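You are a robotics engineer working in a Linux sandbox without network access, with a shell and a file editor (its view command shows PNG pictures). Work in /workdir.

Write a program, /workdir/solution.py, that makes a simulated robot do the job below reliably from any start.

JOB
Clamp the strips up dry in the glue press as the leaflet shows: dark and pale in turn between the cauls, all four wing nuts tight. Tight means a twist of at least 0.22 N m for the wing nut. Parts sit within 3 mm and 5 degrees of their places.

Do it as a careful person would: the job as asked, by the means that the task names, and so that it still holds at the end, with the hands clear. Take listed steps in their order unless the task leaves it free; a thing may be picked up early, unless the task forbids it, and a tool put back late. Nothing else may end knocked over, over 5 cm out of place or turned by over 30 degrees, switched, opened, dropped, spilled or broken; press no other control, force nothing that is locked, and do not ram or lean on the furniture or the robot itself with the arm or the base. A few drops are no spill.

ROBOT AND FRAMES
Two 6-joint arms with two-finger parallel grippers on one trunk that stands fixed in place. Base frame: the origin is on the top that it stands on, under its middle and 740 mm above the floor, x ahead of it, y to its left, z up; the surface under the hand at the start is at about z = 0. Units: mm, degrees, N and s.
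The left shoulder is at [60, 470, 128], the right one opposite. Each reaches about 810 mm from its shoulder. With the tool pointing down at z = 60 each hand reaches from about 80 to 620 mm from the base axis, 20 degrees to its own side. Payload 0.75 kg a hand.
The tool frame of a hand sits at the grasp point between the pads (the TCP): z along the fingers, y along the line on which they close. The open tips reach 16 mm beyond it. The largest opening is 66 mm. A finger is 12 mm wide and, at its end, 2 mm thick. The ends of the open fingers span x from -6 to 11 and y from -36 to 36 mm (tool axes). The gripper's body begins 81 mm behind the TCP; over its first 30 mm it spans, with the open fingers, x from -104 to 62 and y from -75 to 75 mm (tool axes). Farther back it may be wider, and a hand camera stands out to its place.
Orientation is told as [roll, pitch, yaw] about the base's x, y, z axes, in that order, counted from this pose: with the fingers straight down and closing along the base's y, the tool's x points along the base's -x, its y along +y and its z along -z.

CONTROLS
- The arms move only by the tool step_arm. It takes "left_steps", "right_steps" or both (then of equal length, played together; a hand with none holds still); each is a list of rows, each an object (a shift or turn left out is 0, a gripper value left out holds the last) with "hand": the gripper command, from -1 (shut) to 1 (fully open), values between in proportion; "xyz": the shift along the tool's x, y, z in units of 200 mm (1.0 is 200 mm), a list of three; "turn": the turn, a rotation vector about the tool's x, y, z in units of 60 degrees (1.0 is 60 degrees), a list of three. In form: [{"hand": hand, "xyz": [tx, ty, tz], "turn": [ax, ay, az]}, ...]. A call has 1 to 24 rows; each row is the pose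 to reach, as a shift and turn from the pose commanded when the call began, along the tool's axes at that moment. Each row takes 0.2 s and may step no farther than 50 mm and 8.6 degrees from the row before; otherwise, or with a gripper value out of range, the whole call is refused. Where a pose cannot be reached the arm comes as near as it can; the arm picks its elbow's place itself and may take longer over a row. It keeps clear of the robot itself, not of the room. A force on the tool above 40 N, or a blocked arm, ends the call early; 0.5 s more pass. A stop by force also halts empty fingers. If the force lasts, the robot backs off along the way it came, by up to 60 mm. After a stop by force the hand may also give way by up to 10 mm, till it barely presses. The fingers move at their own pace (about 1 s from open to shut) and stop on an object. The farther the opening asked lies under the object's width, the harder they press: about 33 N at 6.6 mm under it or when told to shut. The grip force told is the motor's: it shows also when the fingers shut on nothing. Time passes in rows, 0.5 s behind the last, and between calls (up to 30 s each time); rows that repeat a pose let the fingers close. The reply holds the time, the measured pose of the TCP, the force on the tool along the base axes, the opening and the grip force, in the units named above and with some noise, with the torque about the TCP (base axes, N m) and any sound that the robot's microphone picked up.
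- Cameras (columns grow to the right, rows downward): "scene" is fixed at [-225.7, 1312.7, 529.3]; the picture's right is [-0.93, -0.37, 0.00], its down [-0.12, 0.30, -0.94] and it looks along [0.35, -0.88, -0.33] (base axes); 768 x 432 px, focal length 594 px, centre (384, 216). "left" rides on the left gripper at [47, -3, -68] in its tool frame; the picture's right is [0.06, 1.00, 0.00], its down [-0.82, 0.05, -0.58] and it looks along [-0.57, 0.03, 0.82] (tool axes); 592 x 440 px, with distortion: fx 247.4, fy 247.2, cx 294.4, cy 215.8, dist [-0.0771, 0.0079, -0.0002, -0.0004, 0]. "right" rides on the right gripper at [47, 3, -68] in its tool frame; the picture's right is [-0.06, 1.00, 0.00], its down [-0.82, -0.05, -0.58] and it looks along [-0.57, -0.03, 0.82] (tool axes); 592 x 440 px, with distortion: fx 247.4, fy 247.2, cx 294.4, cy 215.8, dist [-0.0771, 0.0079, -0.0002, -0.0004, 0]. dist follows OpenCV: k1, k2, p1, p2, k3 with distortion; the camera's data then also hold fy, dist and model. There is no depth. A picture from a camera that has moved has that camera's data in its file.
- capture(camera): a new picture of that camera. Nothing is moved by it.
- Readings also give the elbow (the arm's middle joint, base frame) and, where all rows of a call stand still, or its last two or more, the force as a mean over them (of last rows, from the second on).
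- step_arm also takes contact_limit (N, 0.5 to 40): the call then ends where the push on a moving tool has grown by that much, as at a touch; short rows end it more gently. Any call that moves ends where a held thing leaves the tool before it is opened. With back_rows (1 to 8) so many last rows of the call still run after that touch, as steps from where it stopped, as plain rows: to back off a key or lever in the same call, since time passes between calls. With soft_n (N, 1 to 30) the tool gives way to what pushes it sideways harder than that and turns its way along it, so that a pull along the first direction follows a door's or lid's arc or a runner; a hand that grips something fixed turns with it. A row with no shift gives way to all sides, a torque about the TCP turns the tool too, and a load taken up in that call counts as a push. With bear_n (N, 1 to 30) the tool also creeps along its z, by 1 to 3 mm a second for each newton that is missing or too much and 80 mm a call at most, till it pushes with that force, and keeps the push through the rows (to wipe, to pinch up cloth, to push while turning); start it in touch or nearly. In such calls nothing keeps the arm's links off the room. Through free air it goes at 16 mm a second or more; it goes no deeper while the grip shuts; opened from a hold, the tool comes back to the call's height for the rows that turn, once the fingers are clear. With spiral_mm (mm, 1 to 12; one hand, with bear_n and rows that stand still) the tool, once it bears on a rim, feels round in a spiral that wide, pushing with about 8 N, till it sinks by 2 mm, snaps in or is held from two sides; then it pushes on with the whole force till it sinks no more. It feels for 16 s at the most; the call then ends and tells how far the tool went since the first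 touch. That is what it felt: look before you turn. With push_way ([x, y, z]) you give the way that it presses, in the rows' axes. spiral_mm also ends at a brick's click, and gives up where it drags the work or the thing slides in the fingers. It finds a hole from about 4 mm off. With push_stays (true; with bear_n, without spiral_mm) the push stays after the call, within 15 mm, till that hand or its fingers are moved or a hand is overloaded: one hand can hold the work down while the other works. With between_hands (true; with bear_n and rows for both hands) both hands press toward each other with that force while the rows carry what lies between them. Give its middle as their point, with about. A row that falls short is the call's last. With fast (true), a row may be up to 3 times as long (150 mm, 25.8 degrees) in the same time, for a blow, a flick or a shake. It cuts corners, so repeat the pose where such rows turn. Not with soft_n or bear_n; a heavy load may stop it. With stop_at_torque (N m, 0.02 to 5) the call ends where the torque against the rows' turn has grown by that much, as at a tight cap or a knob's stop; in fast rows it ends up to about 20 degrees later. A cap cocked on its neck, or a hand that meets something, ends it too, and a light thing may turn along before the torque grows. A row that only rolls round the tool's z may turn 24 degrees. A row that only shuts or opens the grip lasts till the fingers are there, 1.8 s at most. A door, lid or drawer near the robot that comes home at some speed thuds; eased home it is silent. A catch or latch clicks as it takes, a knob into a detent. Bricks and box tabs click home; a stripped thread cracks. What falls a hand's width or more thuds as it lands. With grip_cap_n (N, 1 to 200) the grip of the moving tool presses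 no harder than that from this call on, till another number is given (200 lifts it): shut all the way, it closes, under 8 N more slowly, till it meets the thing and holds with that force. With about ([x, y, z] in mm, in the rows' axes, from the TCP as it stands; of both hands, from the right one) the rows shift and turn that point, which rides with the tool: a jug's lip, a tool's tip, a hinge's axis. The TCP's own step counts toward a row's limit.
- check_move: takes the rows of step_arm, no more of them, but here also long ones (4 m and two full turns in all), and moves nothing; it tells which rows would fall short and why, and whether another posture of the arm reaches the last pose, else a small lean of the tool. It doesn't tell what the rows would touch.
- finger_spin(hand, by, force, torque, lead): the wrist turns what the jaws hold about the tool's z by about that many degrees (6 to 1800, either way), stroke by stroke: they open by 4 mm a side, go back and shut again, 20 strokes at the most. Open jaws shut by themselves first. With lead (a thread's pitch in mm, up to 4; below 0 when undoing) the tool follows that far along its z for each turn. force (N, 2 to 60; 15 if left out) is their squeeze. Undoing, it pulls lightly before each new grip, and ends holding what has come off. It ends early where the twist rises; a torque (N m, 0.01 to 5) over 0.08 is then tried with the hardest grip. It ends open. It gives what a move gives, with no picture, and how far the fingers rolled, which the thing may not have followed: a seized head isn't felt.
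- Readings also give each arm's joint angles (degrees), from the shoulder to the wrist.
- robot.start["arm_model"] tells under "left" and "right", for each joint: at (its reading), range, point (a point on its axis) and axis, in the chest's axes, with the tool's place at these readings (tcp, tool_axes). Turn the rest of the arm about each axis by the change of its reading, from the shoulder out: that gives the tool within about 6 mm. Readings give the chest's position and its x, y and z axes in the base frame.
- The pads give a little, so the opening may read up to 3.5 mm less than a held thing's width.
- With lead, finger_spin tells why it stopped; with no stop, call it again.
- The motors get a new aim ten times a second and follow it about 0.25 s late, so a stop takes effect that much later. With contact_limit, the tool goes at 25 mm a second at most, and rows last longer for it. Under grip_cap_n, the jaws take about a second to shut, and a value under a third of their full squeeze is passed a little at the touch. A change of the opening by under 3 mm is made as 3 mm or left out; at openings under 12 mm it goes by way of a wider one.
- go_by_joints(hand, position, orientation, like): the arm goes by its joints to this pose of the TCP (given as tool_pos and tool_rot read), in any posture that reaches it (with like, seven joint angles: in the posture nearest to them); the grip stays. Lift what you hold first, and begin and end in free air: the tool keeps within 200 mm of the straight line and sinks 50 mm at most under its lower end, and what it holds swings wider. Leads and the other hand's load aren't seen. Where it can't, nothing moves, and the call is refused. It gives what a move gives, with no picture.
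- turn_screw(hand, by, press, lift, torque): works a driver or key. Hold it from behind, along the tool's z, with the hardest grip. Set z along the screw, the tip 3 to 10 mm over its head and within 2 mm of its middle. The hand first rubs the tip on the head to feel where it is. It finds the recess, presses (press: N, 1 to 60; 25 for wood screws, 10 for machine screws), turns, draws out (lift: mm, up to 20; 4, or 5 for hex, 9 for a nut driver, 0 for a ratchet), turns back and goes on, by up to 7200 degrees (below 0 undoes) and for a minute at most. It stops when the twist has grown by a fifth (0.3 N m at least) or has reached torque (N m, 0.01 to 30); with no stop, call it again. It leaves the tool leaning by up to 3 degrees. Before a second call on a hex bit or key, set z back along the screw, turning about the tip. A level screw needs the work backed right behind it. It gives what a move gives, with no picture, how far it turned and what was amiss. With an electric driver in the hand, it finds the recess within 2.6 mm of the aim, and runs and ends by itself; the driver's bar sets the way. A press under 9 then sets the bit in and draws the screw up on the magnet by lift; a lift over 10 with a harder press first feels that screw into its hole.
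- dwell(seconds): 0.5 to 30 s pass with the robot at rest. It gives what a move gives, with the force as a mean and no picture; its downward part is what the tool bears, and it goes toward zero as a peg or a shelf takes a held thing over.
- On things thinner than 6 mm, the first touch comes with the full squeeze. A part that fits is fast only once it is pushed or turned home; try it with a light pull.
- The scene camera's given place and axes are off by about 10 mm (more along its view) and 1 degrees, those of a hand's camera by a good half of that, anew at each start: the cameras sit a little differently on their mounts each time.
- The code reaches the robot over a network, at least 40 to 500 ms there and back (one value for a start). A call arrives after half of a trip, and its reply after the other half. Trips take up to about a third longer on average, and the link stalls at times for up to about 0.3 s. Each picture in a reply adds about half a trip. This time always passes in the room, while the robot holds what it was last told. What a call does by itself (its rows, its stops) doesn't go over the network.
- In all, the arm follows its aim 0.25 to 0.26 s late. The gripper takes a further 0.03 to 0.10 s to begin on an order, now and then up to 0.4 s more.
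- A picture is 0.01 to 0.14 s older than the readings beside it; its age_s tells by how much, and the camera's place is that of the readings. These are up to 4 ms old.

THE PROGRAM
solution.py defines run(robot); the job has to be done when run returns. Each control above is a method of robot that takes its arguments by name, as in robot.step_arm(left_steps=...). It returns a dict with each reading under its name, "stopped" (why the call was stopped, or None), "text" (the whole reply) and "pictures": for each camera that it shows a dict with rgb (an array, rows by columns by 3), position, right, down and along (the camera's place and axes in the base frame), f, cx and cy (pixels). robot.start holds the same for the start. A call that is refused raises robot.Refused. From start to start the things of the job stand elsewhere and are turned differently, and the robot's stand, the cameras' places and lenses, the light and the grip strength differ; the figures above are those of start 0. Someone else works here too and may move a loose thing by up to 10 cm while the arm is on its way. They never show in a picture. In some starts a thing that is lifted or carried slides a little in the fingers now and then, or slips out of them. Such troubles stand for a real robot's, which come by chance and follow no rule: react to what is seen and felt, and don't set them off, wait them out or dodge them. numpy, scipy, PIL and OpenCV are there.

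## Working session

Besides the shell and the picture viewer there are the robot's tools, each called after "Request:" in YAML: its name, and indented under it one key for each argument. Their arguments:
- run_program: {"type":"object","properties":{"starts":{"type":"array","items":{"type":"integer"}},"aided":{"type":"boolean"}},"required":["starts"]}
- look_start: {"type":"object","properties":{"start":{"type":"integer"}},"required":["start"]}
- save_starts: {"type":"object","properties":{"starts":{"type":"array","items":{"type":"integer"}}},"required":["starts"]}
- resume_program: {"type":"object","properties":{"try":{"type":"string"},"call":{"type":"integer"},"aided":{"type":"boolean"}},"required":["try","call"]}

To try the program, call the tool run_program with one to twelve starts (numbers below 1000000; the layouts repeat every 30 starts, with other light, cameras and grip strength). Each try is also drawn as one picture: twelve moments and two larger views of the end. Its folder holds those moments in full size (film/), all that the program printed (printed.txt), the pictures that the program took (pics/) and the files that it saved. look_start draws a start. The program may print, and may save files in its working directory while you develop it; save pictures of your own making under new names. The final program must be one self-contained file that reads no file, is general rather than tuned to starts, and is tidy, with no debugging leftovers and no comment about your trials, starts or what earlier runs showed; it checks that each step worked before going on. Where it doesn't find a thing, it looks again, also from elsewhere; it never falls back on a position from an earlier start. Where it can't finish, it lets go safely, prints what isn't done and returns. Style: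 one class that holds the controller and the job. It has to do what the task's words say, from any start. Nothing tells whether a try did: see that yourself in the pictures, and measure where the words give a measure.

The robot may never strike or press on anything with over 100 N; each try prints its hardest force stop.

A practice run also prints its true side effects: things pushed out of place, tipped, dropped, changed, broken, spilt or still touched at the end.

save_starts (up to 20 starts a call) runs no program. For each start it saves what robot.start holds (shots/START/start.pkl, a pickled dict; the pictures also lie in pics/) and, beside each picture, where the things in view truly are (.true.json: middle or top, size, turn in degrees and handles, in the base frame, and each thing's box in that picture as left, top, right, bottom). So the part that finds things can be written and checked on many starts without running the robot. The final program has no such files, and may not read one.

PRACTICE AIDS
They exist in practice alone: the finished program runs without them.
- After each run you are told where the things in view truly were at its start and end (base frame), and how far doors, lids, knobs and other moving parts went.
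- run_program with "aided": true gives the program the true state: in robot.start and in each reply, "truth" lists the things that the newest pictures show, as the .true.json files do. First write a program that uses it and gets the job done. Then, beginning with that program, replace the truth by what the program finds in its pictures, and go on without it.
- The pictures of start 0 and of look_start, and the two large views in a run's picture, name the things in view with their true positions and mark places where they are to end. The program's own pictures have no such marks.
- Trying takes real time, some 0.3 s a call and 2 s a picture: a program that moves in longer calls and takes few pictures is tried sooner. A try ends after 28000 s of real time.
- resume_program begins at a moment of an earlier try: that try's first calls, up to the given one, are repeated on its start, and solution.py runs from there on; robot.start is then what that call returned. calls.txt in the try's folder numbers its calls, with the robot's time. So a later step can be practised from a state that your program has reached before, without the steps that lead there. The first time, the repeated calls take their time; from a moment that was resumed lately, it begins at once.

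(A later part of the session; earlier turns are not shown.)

Request:
run_program:
  starts: [134,135,136,137,138,139,143,146,147]

```text
start 134: the program ran to its end; ended at 2833 s after 1307 calls; force stops 0; side effects: none; picture: runs/072_start134/film.png
truly, at the start (base frame, mm): green caul middle [322.0, 186.0, 6.0], turned 0.0 degrees; dark strip middle [211.0, 251.0, 5.0], turned -2.0 degrees; pale strip middle [288.0, -260.0, 5.0], turned 0.0 degrees; dark strip middle [308.0, 327.0, 5.0], turned 0.0 degrees; pale strip middle [308.0, -328.0, 5.0], turned 0.0 degrees; dark strip middle [321.0, 445.0, 5.0], turned -30.0 degrees; pale strip middle [323.0, -461.0, 5.0], turned 136.0 degrees; green caul middle [253.0, -197.0, 6.0], turned 1.0 degrees; cross batten middle [348.0, 62.0, 8.0], turned -92.0 degrees; cross batten middle [353.0, -74.0, 8.0], turned -90.0 degrees; guide pin middle [449.0, 109.0, 54.0], turned -90.0 degrees; guide pin middle [451.0, -171.0, 54.0], turned -90.0 degrees; wide washer middle [421.0, 62.0, 28.0], turned -90.0 degrees; wide washer middle [422.0, 0.0, 28.0], turned -90.0 degrees; wide washer middle [422.0, -62.0, 28.0], turned -90.0 degrees; wide washer middle [423.0, -124.0, 28.0], turned -90.0 degrees
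truly, at the end (base frame, mm): green caul middle [244.0, -1.0, 105.0], turned -90.0 degrees; dark strip middle [243.0, 0.0, 45.0], turned -90.0 degrees; pale strip middle [243.0, 1.0, 54.0], turned 90.0 degrees; dark strip middle [243.0, 1.0, 64.0], turned -90.0 degrees; pale strip middle [243.0, 0.0, 74.0], turned 90.0 degrees; dark strip middle [245.0, 0.0, 84.0], turned -90.0 degrees; pale strip middle [244.0, -1.0, 94.0], turned -90.0 degrees; green caul middle [243.0, 0.0, 34.0], turned -90.0 degrees; cross batten middle [242.0, 65.0, 119.0], turned 0.0 degrees; cross batten middle [242.0, -64.0, 119.0], turned -180.0 degrees; guide pin middle [243.0, 88.0, 57.0], turned -56.0 degrees; wide washer middle [201.0, 64.0, 128.0], turned 43.0 degrees; wide washer middle [285.0, 64.0, 128.0], turned -31.0 degrees; wide washer middle [201.0, -64.0, 128.0], turned 22.0 degrees; wing nut middle [201.0, 64.0, 141.0], turned -14.0 degrees; wing nut middle [285.0, 64.0, 141.0], turned 31.0 degrees
>> DROP 137 green caul at [265. -87. 182.] from [ 252. -197.    6.]
Trying again, as the right arm fell short (out of reach).
found green caul 149 moved [ -31.75  -75.25 -116.32] lean 40 placed False
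>> DROP 234 pale strip at [ 312. -158.  121.] from [ 286. -260.    5.]
Trying again, as the right arm fell short (out of reach).
found pale strip 246 moved [  -8.11  -41.53 -138.31] lean 6 placed False
>> DROP 285 dark strip at [256.  13. 224.] from [311. 328.   5.]
   [286] !! None | ['heard: thud']
Trying again, as the left arm fell short (out of reach).
found dark strip 297 moved [   0.1     1.73 -119.95] lean 1 placed False
>> DROP 452 cross batten at [342.  62. 191.] from [348.  63.   8.]
   [453] !! None | ['heard: thud']
Trying again, as the left arm fell short (out of reach).
found cross batten 464 moved [  14.25    2.37 -183.76] lean 1 placed False
found washer 588 moved [-41.63 -21.13 -13.9 ] lean 8 placed False
found washer 601 moved [ -5.21   5.14 -12.09] lean 1 placed False
Trying again, as the fingers missed the washer.
found washer 623 moved [-0.52 18.51 -1.  ] lean 1 placed False
>> DROP 694 wing nut at [355.  35. 137.] from [478.  69.  18.]
   [695] !! None | ['heard: thud']
Trying again, as the left arm fell short (out of reach).
found wing nut 706 moved [-97.1   26.37 -34.93] lean 4 placed True
Trying again, as the wing nut is not seen on its stud.
found wing nut 765 moved [ 154.75  -29.44 -134.47] lean 3 placed False
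Trying again, as the arm has no clear way.
   [1242] !! stopped in row 24 (right hand): the held thing left the tool; the commanded pose is now the measured one | []
>> twists [0.36, 0.52, 0.41, 0.38] z [130.7, 130.3, 129.2, 129.0]
Done: the strips are clamped up and all four wing nuts are tight.
end: stage 23 call 1307 pics 324 wall 3799 cpu 880

start 135: the program ran to its end; ended at 2957 s after 1409 calls; force stops 0; side effects: none; picture: runs/072_start135/film.png
truly, at the start (base frame, mm): green caul middle [288.0, 136.0, 6.0], turned 0.0 degrees; dark strip middle [276.0, 207.0, 5.0], turned 5.0 degrees; pale strip middle [324.0, -319.0, 5.0], turned -1.0 degrees; dark strip middle [296.0, 294.0, 5.0], turned -1.0 degrees; pale strip middle [318.0, -409.0, 5.0], turned 3.0 degrees; dark strip middle [367.0, 391.0, 5.0], turned 8.0 degrees; pale strip middle [365.0, -486.0, 5.0], turned 0.0 degrees; green caul middle [285.0, -225.0, 6.0], turned 1.0 degrees; cross batten middle [341.0, 15.0, 8.0], turned -81.0 degrees; cross batten middle [344.0, -128.0, 8.0], turned -88.0 degrees; guide pin middle [448.0, 90.0, 54.0], turned -90.0 degrees; guide pin middle [448.0, -190.0, 54.0], turned -90.0 degrees; wide washer middle [420.0, 43.0, 28.0], turned -90.0 degrees; wide washer middle [420.0, -19.0, 28.0], turned -90.0 degrees; wide washer middle [420.0, -81.0, 28.0], turned -90.0 degrees; wide washer middle [420.0, -143.0, 28.0], turned -90.0 degrees
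truly, at the end (base frame, mm): green caul middle [243.0, -51.0, 34.0], turned -90.0 degrees; dark strip middle [244.0, -51.0, 45.0], turned 90.0 degrees; pale strip middle [244.0, -51.0, 54.0], turned -90.0 degrees; dark strip middle [244.0, -50.0, 64.0], turned -90.0 degrees; pale strip middle [244.0, -51.0, 74.0], turned -90.0 degrees; dark strip middle [244.0, -50.0, 84.0], turned -90.0 degrees; pale strip middle [245.0, -49.0, 94.0], turned 90.0 degrees; green caul middle [245.0, -50.0, 105.0], turned 90.0 degrees; cross batten middle [243.0, 14.0, 119.0], turned 179.0 degrees; cross batten middle [243.0, -113.0, 119.0], turned 0.0 degrees; guide pin middle [244.0, 38.0, 57.0], turned -101.0 degrees; wide washer middle [201.0, 15.0, 128.0], turned -25.0 degrees; wide washer middle [284.0, 15.0, 128.0], turned -180.0 degrees; wide washer middle [284.0, -114.0, 128.0], turned 158.0 degrees; wide washer middle [201.0, -114.0, 128.0], turned 156.0 degrees; wing nut middle [285.0, -114.0, 141.0], turned -71.0 degrees
thing left the tool; the commanded pose is now the measured one).
found dark strip 258 moved [ -0.43   1.37 -35.02] lean 4 placed False
>> DROP 270 dark strip at [271.  36. 210.] from [277. 207.   5.]
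Trying again, as the left arm fell short (out of reach).
found dark strip 282 moved [  15.51   38.53 -171.55] lean 35 placed False
   [332] !! stopped in row 8 (right hand): the held thing left the tool; the commanded pose is now the measured one | []
Trying again, as the right arm fell short (stopped in row 8 (right hand): the held thing left the tool; the commanded pose is now the measured one).
found pale strip 341 moved [ -1.9   -0.78 -34.65] lean 2 placed False
>> DROP 379 dark strip at [330. 137. 135.] from [297. 291.   5.]
   [380] !! None | ['heard: thud']
Trying again, as the left arm fell short (out of reach).
found dark strip 391 moved [   4.02   46.03 -136.47] lean 6 placed False
>> DROP 440 pale strip at [ 337. -370.   66.] from [ 309. -414.    5.]
Trying again, as the right arm fell short (out of reach).
found pale strip 452 moved [-16.23 -44.04 -85.69] lean 1 placed False
   [464] !! stopped in row 4 (right hand): the held thing left the tool; the commanded pose is now the measured one | []
Trying again, as the right arm fell short (stopped in row 4 (right hand): the held thing left the tool; the commanded pose is now the measured one).
found pale strip 473 moved [-12.34 -57.59 -73.8 ] lean 0 placed False
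   [486] !! stopped in row 8 (right hand): the held thing left the tool; the commanded pose is now the measured one | []
Trying again, as the right arm fell short (stopped in row 8 (right hand): the held thing left the tool; the commanded pose is now the measured one).
found pale strip 495 moved [ -1.37   3.35 -33.38] lean 1 placed False
   [979] !! stopped in row 7 (right hand): the held thing left the tool; the commanded pose is now the measured one | []
Trying again, as the right arm fell short (stopped in row 7 (right hand): the held thing left the tool; the commanded pose is now the measured one).
found wing nut 992 moved [ -0.73 -13.2  -28.97] lean 90 placed False
>> DROP 1026 wing nut at [ 271. -124.  191.] from [ 412. -199.   18.]
Trying again, as the right arm fell short (out of reach).
found wing nut 1043 moved [ 44.07 -31.88 -95.72] lean 87 placed False
>> twists [0.4, 0.38, 0.39, 0.4] z [129.8, 128.8, 128.9, 130.4]
Done: the strips are clamped up and all four wing nuts are tight.
end: stage 23 call 1409 pics 338 wall 4240 cpu 1073

start 136: the program ran to its end; ended at 2443 s after 1247 calls; force stops 0; side effects: none; picture: runs/072_start136/film.png
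truly, at the start (base frame, mm): green caul middle [307.0, 127.0, 6.0], turned -2.0 degrees; dark strip middle [350.0, 217.0, 5.0], turned -1.0 degrees; pale strip middle [366.0, -307.0, 5.0], turned -1.0 degrees; dark strip middle [327.0, 288.0, 5.0], turned 0.0 degrees; pale strip middle [291.0, -377.0, 5.0], turned -5.0 degrees; dark strip middle [332.0, 408.0, 5.0], turned -15.0 degrees; pale strip middle [397.0, -474.0, 5.0], turned 4.0 degrees; green caul middle [338.0, -236.0, 6.0], turned 0.0 degrees; cross batten middle [390.0, 23.0, 8.0], turned -89.0 degrees; cross batten middle [383.0, -138.0, 8.0], turned -95.0 degrees; guide pin middle [501.0, 96.0, 54.0], turned -89.0 degrees; guide pin middle [506.0, -184.0, 54.0], turned -89.0 degrees; wide washer middle [474.0, 48.0, 28.0], turned -89.0 degrees; wide washer middle [475.0, -14.0, 28.0], turned -89.0 degrees; wide washer middle [476.0, -76.0, 28.0], turned -89.0 degrees; wide washer middle [477.0, -138.0, 28.0], turned -89.0 degrees
truly, at the end (base frame, mm): green caul middle [293.0, -50.0, 34.0], turned -90.0 degrees; dark strip middle [293.0, -50.0, 45.0], turned -90.0 degrees; pale strip middle [293.0, -49.0, 54.0], turned 90.0 degrees; dark strip middle [293.0, -49.0, 64.0], turned -90.0 degrees; pale strip middle [293.0, -49.0, 74.0], turned 90.0 degrees; dark strip middle [293.0, -49.0, 84.0], turned -90.0 degrees; pale strip middle [293.0, -49.0, 94.0], turned 90.0 degrees; green caul middle [293.0, -48.0, 105.0], turned 90.0 degrees; cross batten middle [294.0, 13.0, 119.0], turned 0.0 degrees; cross batten middle [294.0, -115.0, 119.0], turned -180.0 degrees; guide pin middle [293.0, 39.0, 57.0], turned -124.0 degrees; wide washer middle [252.0, 14.0, 128.0], turned 155.0 degrees;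 wide washer middle [334.0, 14.0, 128.0], turned -25.0 degrees; wide washer middle [335.0, -114.0, 128.0], turned -157.0 degrees; wing nut middle [251.0, 14.0, 141.0], turned 15.0 degrees; wing nut middle [335.0, -114.0, 141.0], turned 100.0 degrees
>> DROP 82 guide pin at [291.  37.  91.] from [499.  93.  54.]
Trying again, as the left arm fell short (out of reach).
found guide pin 94 moved [  0.92  -0.61 -28.09] lean 0 placed True
>> DROP 171 dark strip at [365. 128. 109.] from [350. 216.   5.]
Trying again, as the left arm fell short (out of reach).
found dark strip 183 moved [   4.76   36.39 -128.83] lean 5 placed False
>> DROP 336 pale strip at [ 431. -337.  113.] from [ 388. -476.    5.]
   [337] !! None | ['heard: thud']
Trying again, as the right arm fell short (out of reach).
found pale strip 348 moved [   0.16  -55.69 -123.9 ] lean 1 placed False
>> slid 464 cross batten asked [ 18.18 -26.73  -0.02] got [ 10.15 -12.43  -0.07] open 40
>> DROP 514 washer at [470.  45. 119.] from [471.  46.  28.]
Trying again, as the left arm fell short (out of reach).
found washer 530 moved [  28.52    9.14 -104.9 ] lean 0 placed False
>> DROP 647 wing nut at [516.  44.  84.] from [521.  46.  18.]
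Trying again, as the left arm fell short (out of reach).
found wing nut 662 moved [ 46.53  24.01 -90.99] lean 1 placed False
>> DROP 775 wing nut at [331.  14. 144.] from [521. -77.  18.]
Trying again, as the right arm fell short (out of reach).
found wing nut 795 moved [ 1.24 -0.21  1.36] lean 1 placed False
   [1188] !! stopped in row 17 (right hand): the held thing left the tool; the commanded pose is now the measured one | []
>> twists [0.46, 0.6, 0.48, 0.45] z [129.5, 130.2, 129.5, 130.7]
Done: the strips are clamped up and all four wing nuts are tight.
end: stage 23 call 1247 pics 287 wall 2789 cpu 474

start 137: the program ran to its end; ended at 2800 s after 1192 calls; force stops 0; side effects: none; picture: runs/072_start137/film.png
truly, at the start (base frame, mm): green caul middle [330.0, 130.0, 6.0], turned 4.0 degrees; dark strip middle [372.0, 214.0, 5.0], turned 5.0 degrees; pale strip middle [382.0, -300.0, 5.0], turned -3.0 degrees; dark strip middle [301.0, 287.0, 5.0], turned -2.0 degrees; pale strip middle [260.0, -378.0, 5.0], turned -6.0 degrees; dark strip middle [312.0, 357.0, 5.0], turned -177.0 degrees; pale strip middle [285.0, -465.0, 5.0], turned 0.0 degrees; green caul middle [295.0, -225.0, 6.0], turned 1.0 degrees; cross batten middle [413.0, 13.0, 8.0], turned -87.0 degrees; cross batten middle [412.0, -123.0, 8.0], turned -95.0 degrees; guide pin middle [498.0, 90.0, 54.0], turned -90.0 degrees; guide pin middle [498.0, -190.0, 54.0], turned -90.0 degrees; wide washer middle [470.0, 43.0, 28.0], turned -90.0 degrees; wide washer middle [470.0, -19.0, 28.0], turned -90.0 degrees; wide washer middle [470.0, -81.0, 28.0], turned -90.0 degrees; wide washer middle [470.0, -143.0, 28.0], turned -90.0 degrees
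truly, at the end (base frame, mm): green caul middle [293.0, -50.0, 105.0], turned 90.0 degrees; dark strip middle [294.0, -50.0, 45.0], turned -90.0 degrees; pale strip middle [294.0, -50.0, 54.0], turned 90.0 degrees; dark strip middle [294.0, -50.0, 64.0], turned -90.0 degrees; pale strip middle [294.0, -49.0, 74.0], turned 90.0 degrees; dark strip middle [293.0, -49.0, 84.0], turned -90.0 degrees; pale strip middle [294.0, -50.0, 94.0], turned 90.0 degrees; green caul middle [293.0, -51.0, 34.0], turned 90.0 degrees; cross batten middle [292.0, 14.0, 119.0], turned 1.0 degrees; cross batten middle [293.0, -113.0, 119.0], turned 180.0 degrees; guide pin middle [294.0, 38.0, 57.0], turned -124.0 degrees; wide washer middle [251.0, 15.0, 128.0], turned 83.0 degrees; wide washer middle [335.0, 15.0, 128.0], turned -157.0 degrees; wide washer middle [334.0, -114.0, 128.0], turned -158.0 degrees; wide washer middle [251.0, -114.0, 128.0], turned 165.0 degrees; wing nut middle [251.0, 14.0, 141.0], turned 29.0 degrees
>> DROP 252 pale strip at [ 336. -232.  133.] from [ 253. -376.    5.]
   [253] !! None | ['heard: thud']
Trying again, as the right arm fell short (out of reach).
found pale strip 264 moved [   1.6   -47.76 -145.41] lean 5 placed False
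>> DROP 303 dark strip at [374. 158. 153.] from [310. 360.   5.]
Trying again, as the left arm fell short (out of reach).
found dark strip 315 moved [   1.56   55.46 -151.2 ] lean 8 placed False
found cross batten 447 moved [-28.23  55.59  -0.89] lean 0 placed False
>> slid 454 cross batten asked [18.11  8.49 -0.46] got [20.76 17.35 -0.01] open 40
>> DROP 503 washer at [374.  16. 162.] from [465.  44.  28.]
   [504] !! None | ['heard: thud']
Trying again, as the left arm fell short (out of reach).
found washer 519 moved [  39.18    5.14 -177.44] lean 1 placed False
>> DROP 877 wing nut at [496.  44.  60.] from [525. -10.  27.]
Trying again, as the left arm fell short (out of reach).
found wing nut 892 moved [ 12.1  -16.27 -31.09] lean 89 placed False
>> twists [0.4, 0.5, 0.53, 0.4] z [129.8, 129.9, 130.5, 129.5]
Done: the strips are clamped up and all four wing nuts are tight.
end: stage 23 call 1192 pics 275 wall 3170 cpu 553

start 138: the program ran to its end; ended at 2587 s after 1216 calls; force stops 0; side effects: none; picture: runs/072_start138/film.png
truly, at the start (base frame, mm): green caul middle [266.0, 174.0, 6.0], turned 2.0 degrees; dark strip middle [286.0, 263.0, 5.0], turned 6.0 degrees; pale strip middle [227.0, -252.0, 5.0], turned 4.0 degrees; dark strip middle [288.0, 334.0, 5.0], turned 0.0 degrees; pale strip middle [317.0, -338.0, 5.0], turned 4.0 degrees; dark strip middle [342.0, 482.0, 5.0], turned -63.0 degrees; pale strip middle [296.0, -445.0, 5.0], turned 5.0 degrees; green caul middle [201.0, -177.0, 6.0], turned -1.0 degrees; cross batten middle [350.0, 63.0, 8.0], turned -104.0 degrees; cross batten middle [347.0, -135.0, 8.0], turned -100.0 degrees; guide pin middle [448.0, 140.0, 54.0], turned -90.0 degrees; guide pin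 middle [448.0, -140.0, 54.0], turned -90.0 degrees; wide washer middle [420.0, 93.0, 28.0], turned -90.0 degrees; wide washer middle [420.0, 31.0, 28.0], turned -90.0 degrees; wide washer middle [420.0, -31.0, 28.0], turned -90.0 degrees; wide washer middle [420.0, -93.0, 28.0], turned -90.0 degrees
truly, at the end (base frame, mm): green caul middle [244.0, -1.0, 34.0], turned -90.0 degrees; dark strip middle [243.0, 0.0, 45.0], turned 90.0 degrees; pale strip middle [244.0, 0.0, 54.0], turned 90.0 degrees; dark strip middle [244.0, 0.0, 64.0], turned -90.0 degrees; pale strip middle [244.0, -1.0, 74.0], turned 91.0 degrees; dark strip middle [244.0, 0.0, 84.0], turned -90.0 degrees; pale strip middle [244.0, 0.0, 94.0], turned 91.0 degrees; green caul middle [245.0, 0.0, 105.0], turned 91.0 degrees; cross batten middle [243.0, 65.0, 119.0], turned -180.0 degrees; cross batten middle [244.0, -63.0, 119.0], turned 180.0 degrees; guide pin middle [243.0, 88.0, 57.0], turned -56.0 degrees; wide washer middle [201.0, 65.0, 128.0], turned 42.0 degrees; wide washer middle [285.0, 64.0, 128.0], turned -32.0 degrees; wide washer middle [284.0, -64.0, 128.0], turned 176.0 degrees; wing nut middle [201.0, 64.0, 141.0], turned 15.0 degrees; wing nut middle [285.0, 64.0, 141.0], turned 30.0 degrees
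>> DROP 168 dark strip at [307.  92. 183.] from [290. 263.   5.]
   [169] !! None | ['heard: thud']
Trying again, as the left arm fell short (out of reach).
found dark strip 180 moved [  24.3    42.55 -180.  ] lean 6 placed False
>> DROP 307 dark strip at [424. 299. 104.] from [345. 482.   5.]
   [308] !! None | ['heard: thud']
Trying again, as the left arm fell short (out of reach).
found dark strip 319 moved [   3.42   57.41 -116.35] lean 2 placed False
>> DROP 386 green caul at [234. -26. 200.] from [ 206. -178.    5.]
Trying again, as the right arm fell short (out of reach).
found green caul 398 moved [ -6.   -27.81 -79.08] lean 36 placed False
>> DROP 466 cross batten at [ 349. -134.  164.] from [ 351. -136.    8.]
   [467] !! None | ['heard: thud']
Trying again, as the right arm fell short (out of reach).
found cross batten 478 moved [  -0.64   -0.8  -187.31] lean 1 placed False
>> DROP 577 washer at [206. -65. 212.] from [416. -92.  28.]
Trying again, as the right arm fell short (out of reach).
found washer 593 moved [ 54.08 -26.73 -59.59] lean 2 placed False
>> DROP 899 wing nut at [458. -70. 121.] from [457. -74.  27.]
Trying again, as the right arm fell short (out of reach).
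found wing nut 916 moved [-25.93 -11.94 -86.72] lean 90 placed False
found wing nut 942 moved [-12.46  -6.53  12.72] lean 58 placed False
>> twists [0.45, 0.38, 0.55, 0.4] z [130.1, 129.9, 128.9, 129.6]
Done: the strips are clamped up and all four wing nuts are tight.
end: stage 23 call 1216 pics 290 wall 3263 cpu 644

start 139: the program ran to its end; ended at 2368 s after 1239 calls; force stops 0; side effects: none; picture: runs/072_start139/film.png
truly, at the start (base frame, mm): green caul middle [171.0, 168.0, 6.0], turned 1.0 degrees; dark strip middle [393.0, 258.0, 5.0], turned 4.0 degrees; pale strip middle [273.0, -268.0, 5.0], turned 2.0 degrees; dark strip middle [158.0, 293.0, 5.0], turned 28.0 degrees; pale strip middle [367.0, -346.0, 5.0], turned -8.0 degrees; dark strip middle [453.0, 378.0, 5.0], turned -2.0 degrees; pale strip middle [304.0, -480.0, 5.0], turned 171.0 degrees; green caul middle [283.0, -182.0, 6.0], turned -7.0 degrees; cross batten middle [358.0, 100.0, 8.0], turned -101.0 degrees; cross batten middle [355.0, -70.0, 8.0], turned -96.0 degrees; guide pin middle [448.0, 140.0, 54.0], turned -90.0 degrees; guide pin middle [448.0, -140.0, 54.0], turned -90.0 degrees; wide washer middle [420.0, 93.0, 28.0], turned -90.0 degrees; wide washer middle [420.0, 31.0, 28.0], turned -90.0 degrees; wide washer middle [420.0, -31.0, 28.0], turned -90.0 degrees; wide washer middle [420.0, -93.0, 28.0], turned -90.0 degrees
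truly, at the end (base frame, mm): green caul middle [243.0, 0.0, 34.0], turned -90.0 degrees; dark strip middle [243.0, 0.0, 45.0], turned -90.0 degrees; pale strip middle [243.0, 0.0, 54.0], turned 90.0 degrees; dark strip middle [243.0, 0.0, 64.0], turned -90.0 degrees; pale strip middle [244.0, 0.0, 74.0], turned 90.0 degrees; dark strip middle [243.0, -1.0, 84.0], turned -90.0 degrees; pale strip middle [243.0, -2.0, 94.0], turned -90.0 degrees; green caul middle [244.0, 0.0, 105.0], turned 90.0 degrees; cross batten middle [243.0, 64.0, 119.0], turned -179.0 degrees; cross batten middle [243.0, -65.0, 119.0], turned 179.0 degrees; guide pin middle [243.0, 87.0, 57.0], turned -57.0 degrees; wide washer middle [284.0, 64.0, 128.0], turned -29.0 degrees; wide washer middle [285.0, -64.0, 128.0], turned -166.0 degrees; wing nut middle [201.0, 64.0, 141.0], turned -1.0 degrees; wing nut middle [285.0, 64.0, 141.0], turned 30.0 degrees; wing nut middle [285.0, -64.0, 141.0], turned -56.0 degrees
>> DROP 219 dark strip at [162. 298.  75.] from [161. 298.   5.]
Trying again, as the left arm fell short (out of reach).
found dark strip 231 moved [  -1.42   -0.59 -125.82] lean 5 placed False
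>> DROP 423 cross batten at [244.  67. 141.] from [359. 102.   8.]
Trying again, as the left arm fell short (out of reach).
>> DROP 574 washer at [320. -60. 167.] from [416. -89.  28.]
   [575] !! None | ['heard: thud']
Trying again, as the right arm fell short (out of reach).
found washer 591 moved [  74.65   -5.42 -165.3 ] lean 0 placed False
   [1028] !! stopped in row 16 (left hand): the held thing left the tool; the commanded pose is now the measured one | []
   [1089] !! stopped in row 13 (right hand): the held thing left the tool; the commanded pose is now the measured one | []
   [1095] !! stopped in row 15 (right hand): the held thing left the tool; the commanded pose is now the measured one | []
>> twists [0.47, 0.44, 0.48, 0.59] z [130.5, 130.3, 129.7, 128.7]
Done: the strips are clamped up and all four wing nuts are tight.
end: stage 23 call 1239 pics 260 wall 2537 cpu 380

start 143: the program ran to its end; ended at 3663 s after 1326 calls; force stops 0; side effects: none; picture: runs/072_start143/film.png
truly, at the start (base frame, mm): green caul middle [233.0, 180.0, 6.0], turned 1.0 degrees; dark strip middle [267.0, 258.0, 5.0], turned 0.0 degrees; pale strip middle [265.0, -261.0, 5.0], turned -2.0 degrees; dark strip middle [282.0, 345.0, 5.0], turned 4.0 degrees; pale strip middle [270.0, -331.0, 5.0], turned -1.0 degrees; dark strip middle [326.0, 459.0, 5.0], turned -17.0 degrees; pale strip middle [254.0, -487.0, 5.0], turned 68.0 degrees; green caul middle [278.0, -171.0, 6.0], turned 2.0 degrees; cross batten middle [342.0, 36.0, 8.0], turned -77.0 degrees; cross batten middle [535.0, -300.0, 8.0], turned 95.0 degrees; guide pin middle [459.0, 169.0, 54.0], turned -92.0 degrees; guide pin middle [450.0, -111.0, 54.0], turned -92.0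 degrees; wide washer middle [429.0, 123.0, 28.0], turned -92.0 degrees; wide washer middle [427.0, 61.0, 28.0], turned -92.0 degrees; wide washer middle [425.0, -1.0, 28.0], turned -92.0 degrees; wide washer middle [423.0, -63.0, 28.0], turned -92.0 degrees
truly, at the end (base frame, mm): green caul middle [245.0, 2.0, 106.0], turned -90.0 degrees; dark strip middle [244.0, 0.0, 45.0], turned -90.0 degrees; pale strip middle [244.0, 1.0, 55.0], turned 90.0 degrees; dark strip middle [244.0, 1.0, 65.0], turned -90.0 degrees; pale strip middle [245.0, 0.0, 75.0], turned 90.0 degrees; dark strip middle [244.0, 0.0, 85.0], turned -90.0 degrees; pale strip middle [245.0, 0.0, 95.0], turned 90.0 degrees; green caul middle [243.0, 1.0, 34.0], turned 90.0 degrees; cross batten middle [243.0, 63.0, 120.0], turned 0.0 degrees; cross batten middle [244.0, -65.0, 120.0], turned -1.0 degrees; wide washer middle [399.0, 109.0, 13.0], turned -83.0 degrees; wide washer middle [202.0, 65.0, 130.0], turned -44.0 degrees; wide washer middle [286.0, 64.0, 130.0], turned -22.0 degrees; wide washer middle [201.0, -63.0, 130.0], turned -159.0 degrees; wing nut middle [473.0, 123.0, 30.0], turned 1.0 degrees; wing nut middle [475.0, 61.0, 30.0], turned 1.0 degrees
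>> DROP 80 guide pin at [241.  88.  99.] from [456. 170.  53.]
Trying again, as the left arm fell short (out of reach).
found guide pin 92 moved [ -1.06  -0.39 -30.97] lean 0 placed True
>> DROP 210 dark strip at [327. 171. 146.] from [279. 345.   5.]
   [211] !! None | ['heard: thud']
Trying again, as the left arm fell short (out of reach).
found dark strip 222 moved [  59.53   77.68 -157.36] lean 3 placed False
>> DROP 316 pale strip at [ 325. -325.  138.] from [ 250. -486.    5.]
Trying again, as the right arm fell short (out of reach).
found pale strip 328 moved [   9.79  -21.76 -147.48] lean 0 placed False
found washer 538 moved [-27.93 -15.05 -15.54] lean 63 placed False
>> DROP 603 washer at [228. -56. 211.] from [425. -65.  28.]
Trying again, as the right arm fell short (out of reach).
found washer 619 moved [ 17.54   4.97 -90.14] lean 1 placed False
Trying again, as a washer is lost.
Trying again, as a washer is lost.
Trying again, as a washer is lost.
Trying again, as a washer is lost.
Trying again, as a washer is lost.
Not done, as a washer is lost: washers, wing nuts, tightening.
end: stage 18 call 1326 pics 497 wall 4432 cpu 1533

start 146: the program ran to its end; ended at 2430 s after 1101 calls; force stops 0; side effects: none; picture: runs/072_start146/film.png
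truly, at the start (base frame, mm): green caul middle [288.0, 86.0, 6.0], turned 0.0 degrees; dark strip middle [261.0, 149.0, 5.0], turned 0.0 degrees; pale strip middle [236.0, -368.0, 5.0], turned 4.0 degrees; dark strip middle [193.0, 229.0, 5.0], turned 1.0 degrees; pale strip middle [288.0, -434.0, 5.0], turned 0.0 degrees; dark strip middle [234.0, 338.0, 5.0], turned 3.0 degrees; pale strip middle [442.0, -522.0, 5.0], turned 86.0 degrees; green caul middle [286.0, -280.0, 6.0], turned -5.0 degrees; cross batten middle [340.0, -39.0, 8.0], turned -82.0 degrees; cross batten middle [353.0, -174.0, 8.0], turned -90.0 degrees; guide pin middle [448.0, 40.0, 54.0], turned -90.0 degrees; guide pin middle [448.0, -240.0, 54.0], turned -90.0 degrees; wide washer middle [420.0, -7.0, 28.0], turned -90.0 degrees; wide washer middle [420.0, -69.0, 28.0], turned -90.0 degrees; wide washer middle [420.0, -131.0, 28.0], turned -90.0 degrees; wide washer middle [420.0, -193.0, 28.0], turned -90.0 degrees
truly, at the end (base frame, mm): green caul middle [242.0, -98.0, 106.0], turned 90.0 degrees; dark strip middle [242.0, -99.0, 45.0], turned -90.0 degrees; pale strip middle [242.0, -98.0, 55.0], turned 90.0 degrees; dark strip middle [242.0, -99.0, 65.0], turned -90.0 degrees; pale strip middle [242.0, -98.0, 75.0], turned 90.0 degrees; dark strip middle [242.0, -98.0, 85.0], turned 90.0 degrees; pale strip middle [242.0, -97.0, 95.0], turned -90.0 degrees; green caul middle [243.0, -99.0, 34.0], turned 90.0 degrees; cross batten middle [243.0, -36.0, 120.0], turned -179.0 degrees; cross batten middle [243.0, -164.0, 120.0], turned -179.0 degrees; guide pin middle [243.0, -187.0, 57.0], turned 147.0 degrees; wide washer middle [285.0, -35.0, 130.0], turned 156.0 degrees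; wide washer middle [284.0, -164.0, 130.0], turned 156.0 degrees; wide washer middle [201.0, -164.0, 130.0], turned -157.0 degrees; wing nut middle [347.0, 10.0, 12.0], turned -7.0 degrees; wing nut middle [285.0, -36.0, 143.0], turned -145.0 degrees
>> DROP 89 guide pin at [247. -13.  80.] from [454.  36.  54.]
Trying again, as the left arm fell short (out of reach).
found guide pin 115 moved [-51.61  -2.23 -45.2 ] lean 90 placed False
>> DROP 274 dark strip at [233. -21. 201.] from [202. 231.   5.]
Trying again, as the left arm fell short (out of reach).
found dark strip 287 moved [  36.54    6.81 -151.31] lean 89 placed False
Trying again, as there is no way to take a dark strip.
found dark strip 295 moved [-0.39 -0.06  1.27] lean 89 placed False
Trying again, as there is no way to take a dark strip.
found dark strip 303 moved [-0.02  0.03  0.55] lean 89 placed False
found dark strip 334 moved [16.08 -5.63 -0.66] lean 5 placed False
>> DROP 499 cross batten at [344. -40. 158.] from [343. -40.   8.]
   [500] !! None | ['heard: thud']
Trying again, as the right arm fell short (out of reach).
found cross batten 511 moved [   9.56   -0.7  -179.55] lean 1 placed False
>> DROP 560 cross batten at [ 349. -165.   89.] from [ 353. -174.    8.]
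Trying again, as the right arm fell short (out of reach).
found cross batten 572 moved [   8.41  -11.73 -111.12] lean 2 placed False
>> DROP 716 wing nut at [351.  10. 135.] from [474. -10.  18.]
   [717] !! None | ['heard: thud']
Trying again, as the right arm fell short (out of reach).
found wing nut 732 moved [  50.37    8.8  -160.35] lean 37 placed False
>> DROP 913 wing nut at [ 213. -160.  215.] from [ 471. -196.   18.]
   [914] !! None | ['heard: thud']
Trying again, as the right arm fell short (out of reach).
found wing nut 959 moved [ 177.46  107.64 -192.86] lean 58 placed False
found wing nut 987 moved [-15.78   5.5    4.75] lean 58 placed False
Trying again, as the arm has no clear way.
Trying again, as the arm has no clear way.
Trying again, as the arm has no clear way.
Trying again, as the arm has no clear way.
Trying again, as the arm has no clear way.
Not done, as the arm has no clear way: wing nuts, tightening.
end: stage 22 call 1101 pics 296 wall 3769 cpu 1124

start 147: the program ran to its end; ended at 2793 s after 1203 calls; force stops 0; side effects: none; picture: runs/072_start147/film.png
truly, at the start (base frame, mm): green caul middle [317.0, 95.0, 6.0], turned 3.0 degrees; dark strip middle [345.0, 168.0, 5.0], turned 1.0 degrees; pale strip middle [363.0, -352.0, 5.0], turned 0.0 degrees; dark strip middle [354.0, 265.0, 5.0], turned -3.0 degrees; pale strip middle [378.0, -470.0, 5.0], turned 9.0 degrees; dark strip middle [399.0, 409.0, 5.0], turned -163.0 degrees; pale strip middle [248.0, -575.0, 5.0], turned -6.0 degrees; green caul middle [336.0, -285.0, 6.0], turned -2.0 degrees; cross batten middle [373.0, -23.0, 8.0], turned -90.0 degrees; cross batten middle [390.0, -174.0, 8.0], turned -80.0 degrees; guide pin middle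 [498.0, 40.0, 54.0], turned -90.0 degrees; guide pin middle [498.0, -240.0, 54.0], turned -90.0 degrees; wide washer middle [470.0, -7.0, 28.0], turned -90.0 degrees; wide washer middle [470.0, -69.0, 28.0], turned -90.0 degrees; wide washer middle [470.0, -131.0, 28.0], turned -90.0 degrees; wide washer middle [470.0, -193.0, 28.0], turned -90.0 degrees
truly, at the end (base frame, mm): green caul middle [294.0, -100.0, 105.0], turned -90.0 degrees; dark strip middle [294.0, -100.0, 45.0], turned -90.0 degrees; pale strip middle [294.0, -101.0, 54.0], turned 90.0 degrees; dark strip middle [294.0, -99.0, 64.0], turned -90.0 degrees; pale strip middle [294.0, -100.0, 74.0], turned 90.0 degrees; dark strip middle [294.0, -99.0, 84.0], turned 90.0 degrees; pale strip middle [294.0, -100.0, 94.0], turned 90.0 degrees; green caul middle [293.0, -100.0, 34.0], turned 90.0 degrees; cross batten middle [294.0, -36.0, 119.0], turned -1.0 degrees; cross batten middle [293.0, -165.0, 119.0], turned 0.0 degrees; guide pin middle [294.0, -12.0, 57.0], turned -102.0 degrees; guide pin middle [294.0, -188.0, 57.0], turned -101.0 degrees; wide washer middle [251.0, -36.0, 128.0], turned -34.0 degrees; wide washer middle [335.0, -36.0, 128.0], turned -157.0 degrees; wide washer middle [334.0, -164.0, 128.0], turned 156.0 degrees; wide washer middle [251.0, -164.0, 128.0], turned 156.0 degrees
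>> DROP 143 green caul at [ 335. -181.  195.] from [ 338. -285.    6.]
Trying again, as the right arm fell short (out of reach).
found green caul 155 moved [  66.99 -124.96 -185.38] lean 3 placed False
>> DROP 229 pale strip at [ 376. -334.   53.] from [ 364. -353.    5.]
Trying again, as the right arm fell short (out of reach).
found pale strip 241 moved [-12.07 -36.01 -76.7 ] lean 1 placed False
>> DROP 307 pale strip at [ 417. -367.   85.] from [ 379. -470.    5.]
Trying again, as the right arm fell short (out of reach).
found pale strip 319 moved [  -3.81  -52.58 -107.78] lean 1 placed False
>> DROP 355 dark strip at [463. 116. 131.] from [408. 410.   5.]
Trying again, as the left arm fell short (out of reach).
found dark strip 367 moved [  17.38   74.76 -141.91] lean 1 placed False
>> slid 467 cross batten asked [29.1  33.65  0.22] got [12.53 12.25 -0.04] open 4
>> DROP 544 washer at [473.  -9. 110.] from [474.  -8.  28.]
   [545] !! None | ['heard: thud']
Trying again, as the right arm fell short (out of reach).
found washer 560 moved [  30.72   -6.04 -101.91] lean 0 placed False
>> DROP 598 washer at [405. -38. 139.] from [473. -70.  28.]
   [599] !! None | ['heard: thud']
Trying again, as the right arm fell short (out of reach).
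found washer 614 moved [  22.41   -4.96 -171.34] lean 1 placed False
   [1070] !! stopped in row 20 (right hand): the held thing left the tool; the commanded pose is now the measured one | []
>> twists [0.54, 0.4, 0.36, 0.36] z [129.1, 129.5, 129.4, 129.3]
Done: the strips are clamped up and all four wing nuts are tight.
end: stage 23 call 1203 pics 276 wall 3211 cpu 603
```

```bash
cd /workdir; grep "seated" runs/072_start146/log.txt | cut -c1-90 | head -13; grep -v "identify\|settle" runs/072_start146/log.txt | awk -F'[][]' '($2>980 && $2<1040) || /^Try/' | cut -c1-180 | tail -22;  echo; grep -v "identify\|settle" runs/072_start143/log.txt | awk -F'[][]' '($2>500 && $2<560) || ($2>640 && $2<700)' | grep -v "held\|seated\|see cross" | cut -c1-180 | head -30
```

```text
   [142] seated guide pin [ 0.38 87.95 57.19] lean 0.6
   [171] seated guide pin [  0.31 -88.22  57.11] lean 0.0
   [201] seated green caul [ 0.79  0.68 33.6 ] lean 1.4
   [237] seated dark strip [-0.75 -0.61 44.58] lean 1.5
   [262] seated pale strip [ 0.34  1.22 54.87] lean 0.3
   [377] seated dark strip [-1.    1.6  64.42] lean 0.7
   [403] seated pale strip [-0.94  1.96 74.72] lean 0.5
   [430] seated dark strip [-1.04  1.71 84.67] lean 0.5
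   [456] seated pale strip [-1.14  1.9  94.77] lean 0.3
   [484] seated green caul [ -1.06   1.53 105.91] lean 0.3
   [544] seated cross batten [ -0.55  64.87 119.34] lean 0.9
   [599] seated cross batten [ -0.51 -63.48 119.44] lean 1.0
   [632] seated washer [-41.73  64.09 131.08] lean 0.7
   [998] see wing nut held: ok 0.57*/0.57/0.57 n152 twist [ 1.04 -0.81  0.18  0.66 -0.16  0.14]
   [1001] see wing nut held: ok 0.59*/0.59/0.60 n156 twist [ 0.04 -0.01  0.21  0.19  0.62  0.48]
   [1008] see wing nut: ok 0.61 n153 twist [-0.67 -0.75 -0.07  0.07  0.32  0.23]
   [1008] plan wing nut: right cost 0.4 gap 5.0 fall 0.0 open 57.0 | at [ 428. -242.   40.] lean 5 q6 69 str 443 -> at [ 204. -161.  159.] lean 5 q6 24 str 399 (0.2s)
   [1011] see wing nut: ok 0.65 n122 twist [ 1.33 -0.98 -0.1  -0.27 -0.53 -1.22]
   [1013] see wing nut: ok 0.60 n143 twist [ 0.13 -0.02  0.04 -0.22 -0.39  0.09]
   [1019] grip 43.9 force 28.7
   [1021] see wing nut held: ok 0.56*/0.55/0.55 n163 twist [ 0.22  0.35  0.26 -0.55 -0.73 -0.66]
   [1023] see wing nut held: ok 0.67*/0.68/0.71 n163 twist [ 0.03  0.01 -0.06  0.14  0.29  0.14]
   [1026] see wing nut held: ok 0.66*/0.68/0.67 n163 twist [ 0.05  0.01 -0.07  0.04 -0.02  0.01]
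   [1029] see wing nut held: ok 0.65*/0.66/0.66 n162 twist [ 0.02  0.02 -0.03  0.21 -0.2   0.02]
   [1029] poke True off [ 0.48 -0.18 -4.67] lean 0.5
   [1035] see washer: ok 0.87 n32 twist [ 0.15 -0.28  0.01  0.01  0.    0.01]
   [1035] see wing nut: ok 0.68*/0.69 n162 twist [-0.35 -0.38  0.2  -0.62 -0.28  1.18]
   [1037] nut [-42.31 -64.38 137.2 ] head -45 lean 0.7 q6 -158 right
   [1038] grip 42.3 force 29.1
   [1039] stroke went 180 w 42.3 drag 0.00 [0.1]
Trying again, as the arm has no clear way.
Trying again, as the arm has no clear way.
Trying again, as the arm has no clear way.
Trying again, as the arm has no clear way.
Trying again, as the arm has no clear way.

   [538] plan washer: left cost 3.0 gap 3.5 fall 0.0 open 38 | at [427.  60.  40.] lean 5 q6 -0 str 544 -> at [200.  64. 142.] lean 5 q6 72 str 475 (5.2s)
   [541] see washer: ok 0.83 n86 twist [-0.98 -0.98  0.21 -0.07 -0.11  0.  ]
   [543] see washer: ok 0.82 n103 twist [-0.1   0.03  0.17 -0.09 -0.09 -0.  ]
   [547] grip 27.0 force 32.7
   [549] see rack: NO 0.17 n139 twist [-0.24 -0.01  0.37 -0.02 -0.02  0.02]
   [558] poke True off [ 0.43  0.56 -4.54] lean 0.3
   [642] see washer: ok 0.85 n71 twist [ 0.37  0.52  0.49 -0.05  0.23  0.  ]
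   [642] plan washer: none (0.0s)
   [642] plan washer: none (0.0s)
   [642] plan washer: none (0.4s)
   [647] see rack: NO 0.22 n122 twist [-0.76 -0.86 -0.8  -0.03  0.03 -0.08]
   [647] see washer: NO 0.29 n53 twist [-4.33  0.24 -0.27 -0.07 -0.13 -0.  ]
   [647] find_again washer [398.58 108.88  12.29]
   [649] see rack: NO 0.20 n224 twist [ 0.06 -0.05  0.05 -0.02 -0.01  0.06]
   [651] see rack: NO 0.24 n214 twist [-0.09  0.03 -0.24  0.01  0.02  0.03]
   [653] see rack: NO 0.20 n180 twist [-0.    0.04  0.05 -0.01  0.    0.02]
   [655] see rack: NO 0.21 n120 twist [ 0.22 -0.25  0.1  -0.05 -0.02 -0.03]
   [657] see rack: NO 0.24 n155 twist [-0.39 -0.26  0.1  -0.04  0.07  0.04]
   [659] see rack: NO 0.11 n139 twist [-0.29 -0.39  0.39 -0.07  0.04  0.02]
   [661] see rack: NO 0.22 n160 twist [-0.43  0.1   0.08  0.01  0.04  0.01]
   [663] see rack: NO 0.26 n86 twist [ 0.    0.   -0.02 -0.    0.    0.02]
   [665] see rack: NO 0.35 n170 twist [ 0.    0.05  0.03 -0.03  0.    0.02]
   [667] see rack: NO 0.31 n173 twist [ 0.13  0.05  0.48  0.02 -0.06  0.01]
   [669] see rack: NO 0.25 n218 twist [-0.01  0.04 -0.01  0.    0.    0.01]
   [671] see rack: NO 0.29 n213 twist [-0.15  0.   -0.27 -0.03  0.03  0.05]
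   [673] see rack: NO 0.16 n154 twist [-0.05 -0.01 -0.23 -0.    0.01  0.04]
   [676] see rack: NO 0.38 n113 twist [-0.6  -0.33 -0.06 -0.05  0.02  0.1 ]
   [678] see rack: NO 0.38 n132 twist [ 0.08 -0.14  0.17 -0.1  -0.02  0.05]
   [680] see rack: NO 0.27 n216 twist [ 0.13 -0.18  0.51 -0.07 -0.06  0.  ]
   [682] see rack: NO 0.31 n229 twist [ 0.02  0.02 -0.   -0.04  0.01  0.05]
```

```bash
cd /workdir; ls; ls runs | tail -15; wc -l src/*.py; nproc
```

```text
dev
final_068.py
job.py
pics
runs
shots
solution.py
src
src_028
src_038
src_046
src_055
src_059
src_062
src_067
src_071
start0
v
070_start129
070_start130
070_start131
070_start132
070_start133
071_start40
072_start134
072_start135
072_start136
072_start137
072_start138
072_start139
072_start143
072_start146
072_start147
   192 src/p1_geometry.py
   269 src/p2_shapes.py
   265 src/p3_state.py
   204 src/p4_vision.py
   137 src/p5_motion.py
   151 src/p6_plan.py
   261 src/p7_find.py
   275 src/p8_handle.py
   311 src/p9_job.py
  2065 total
2
```

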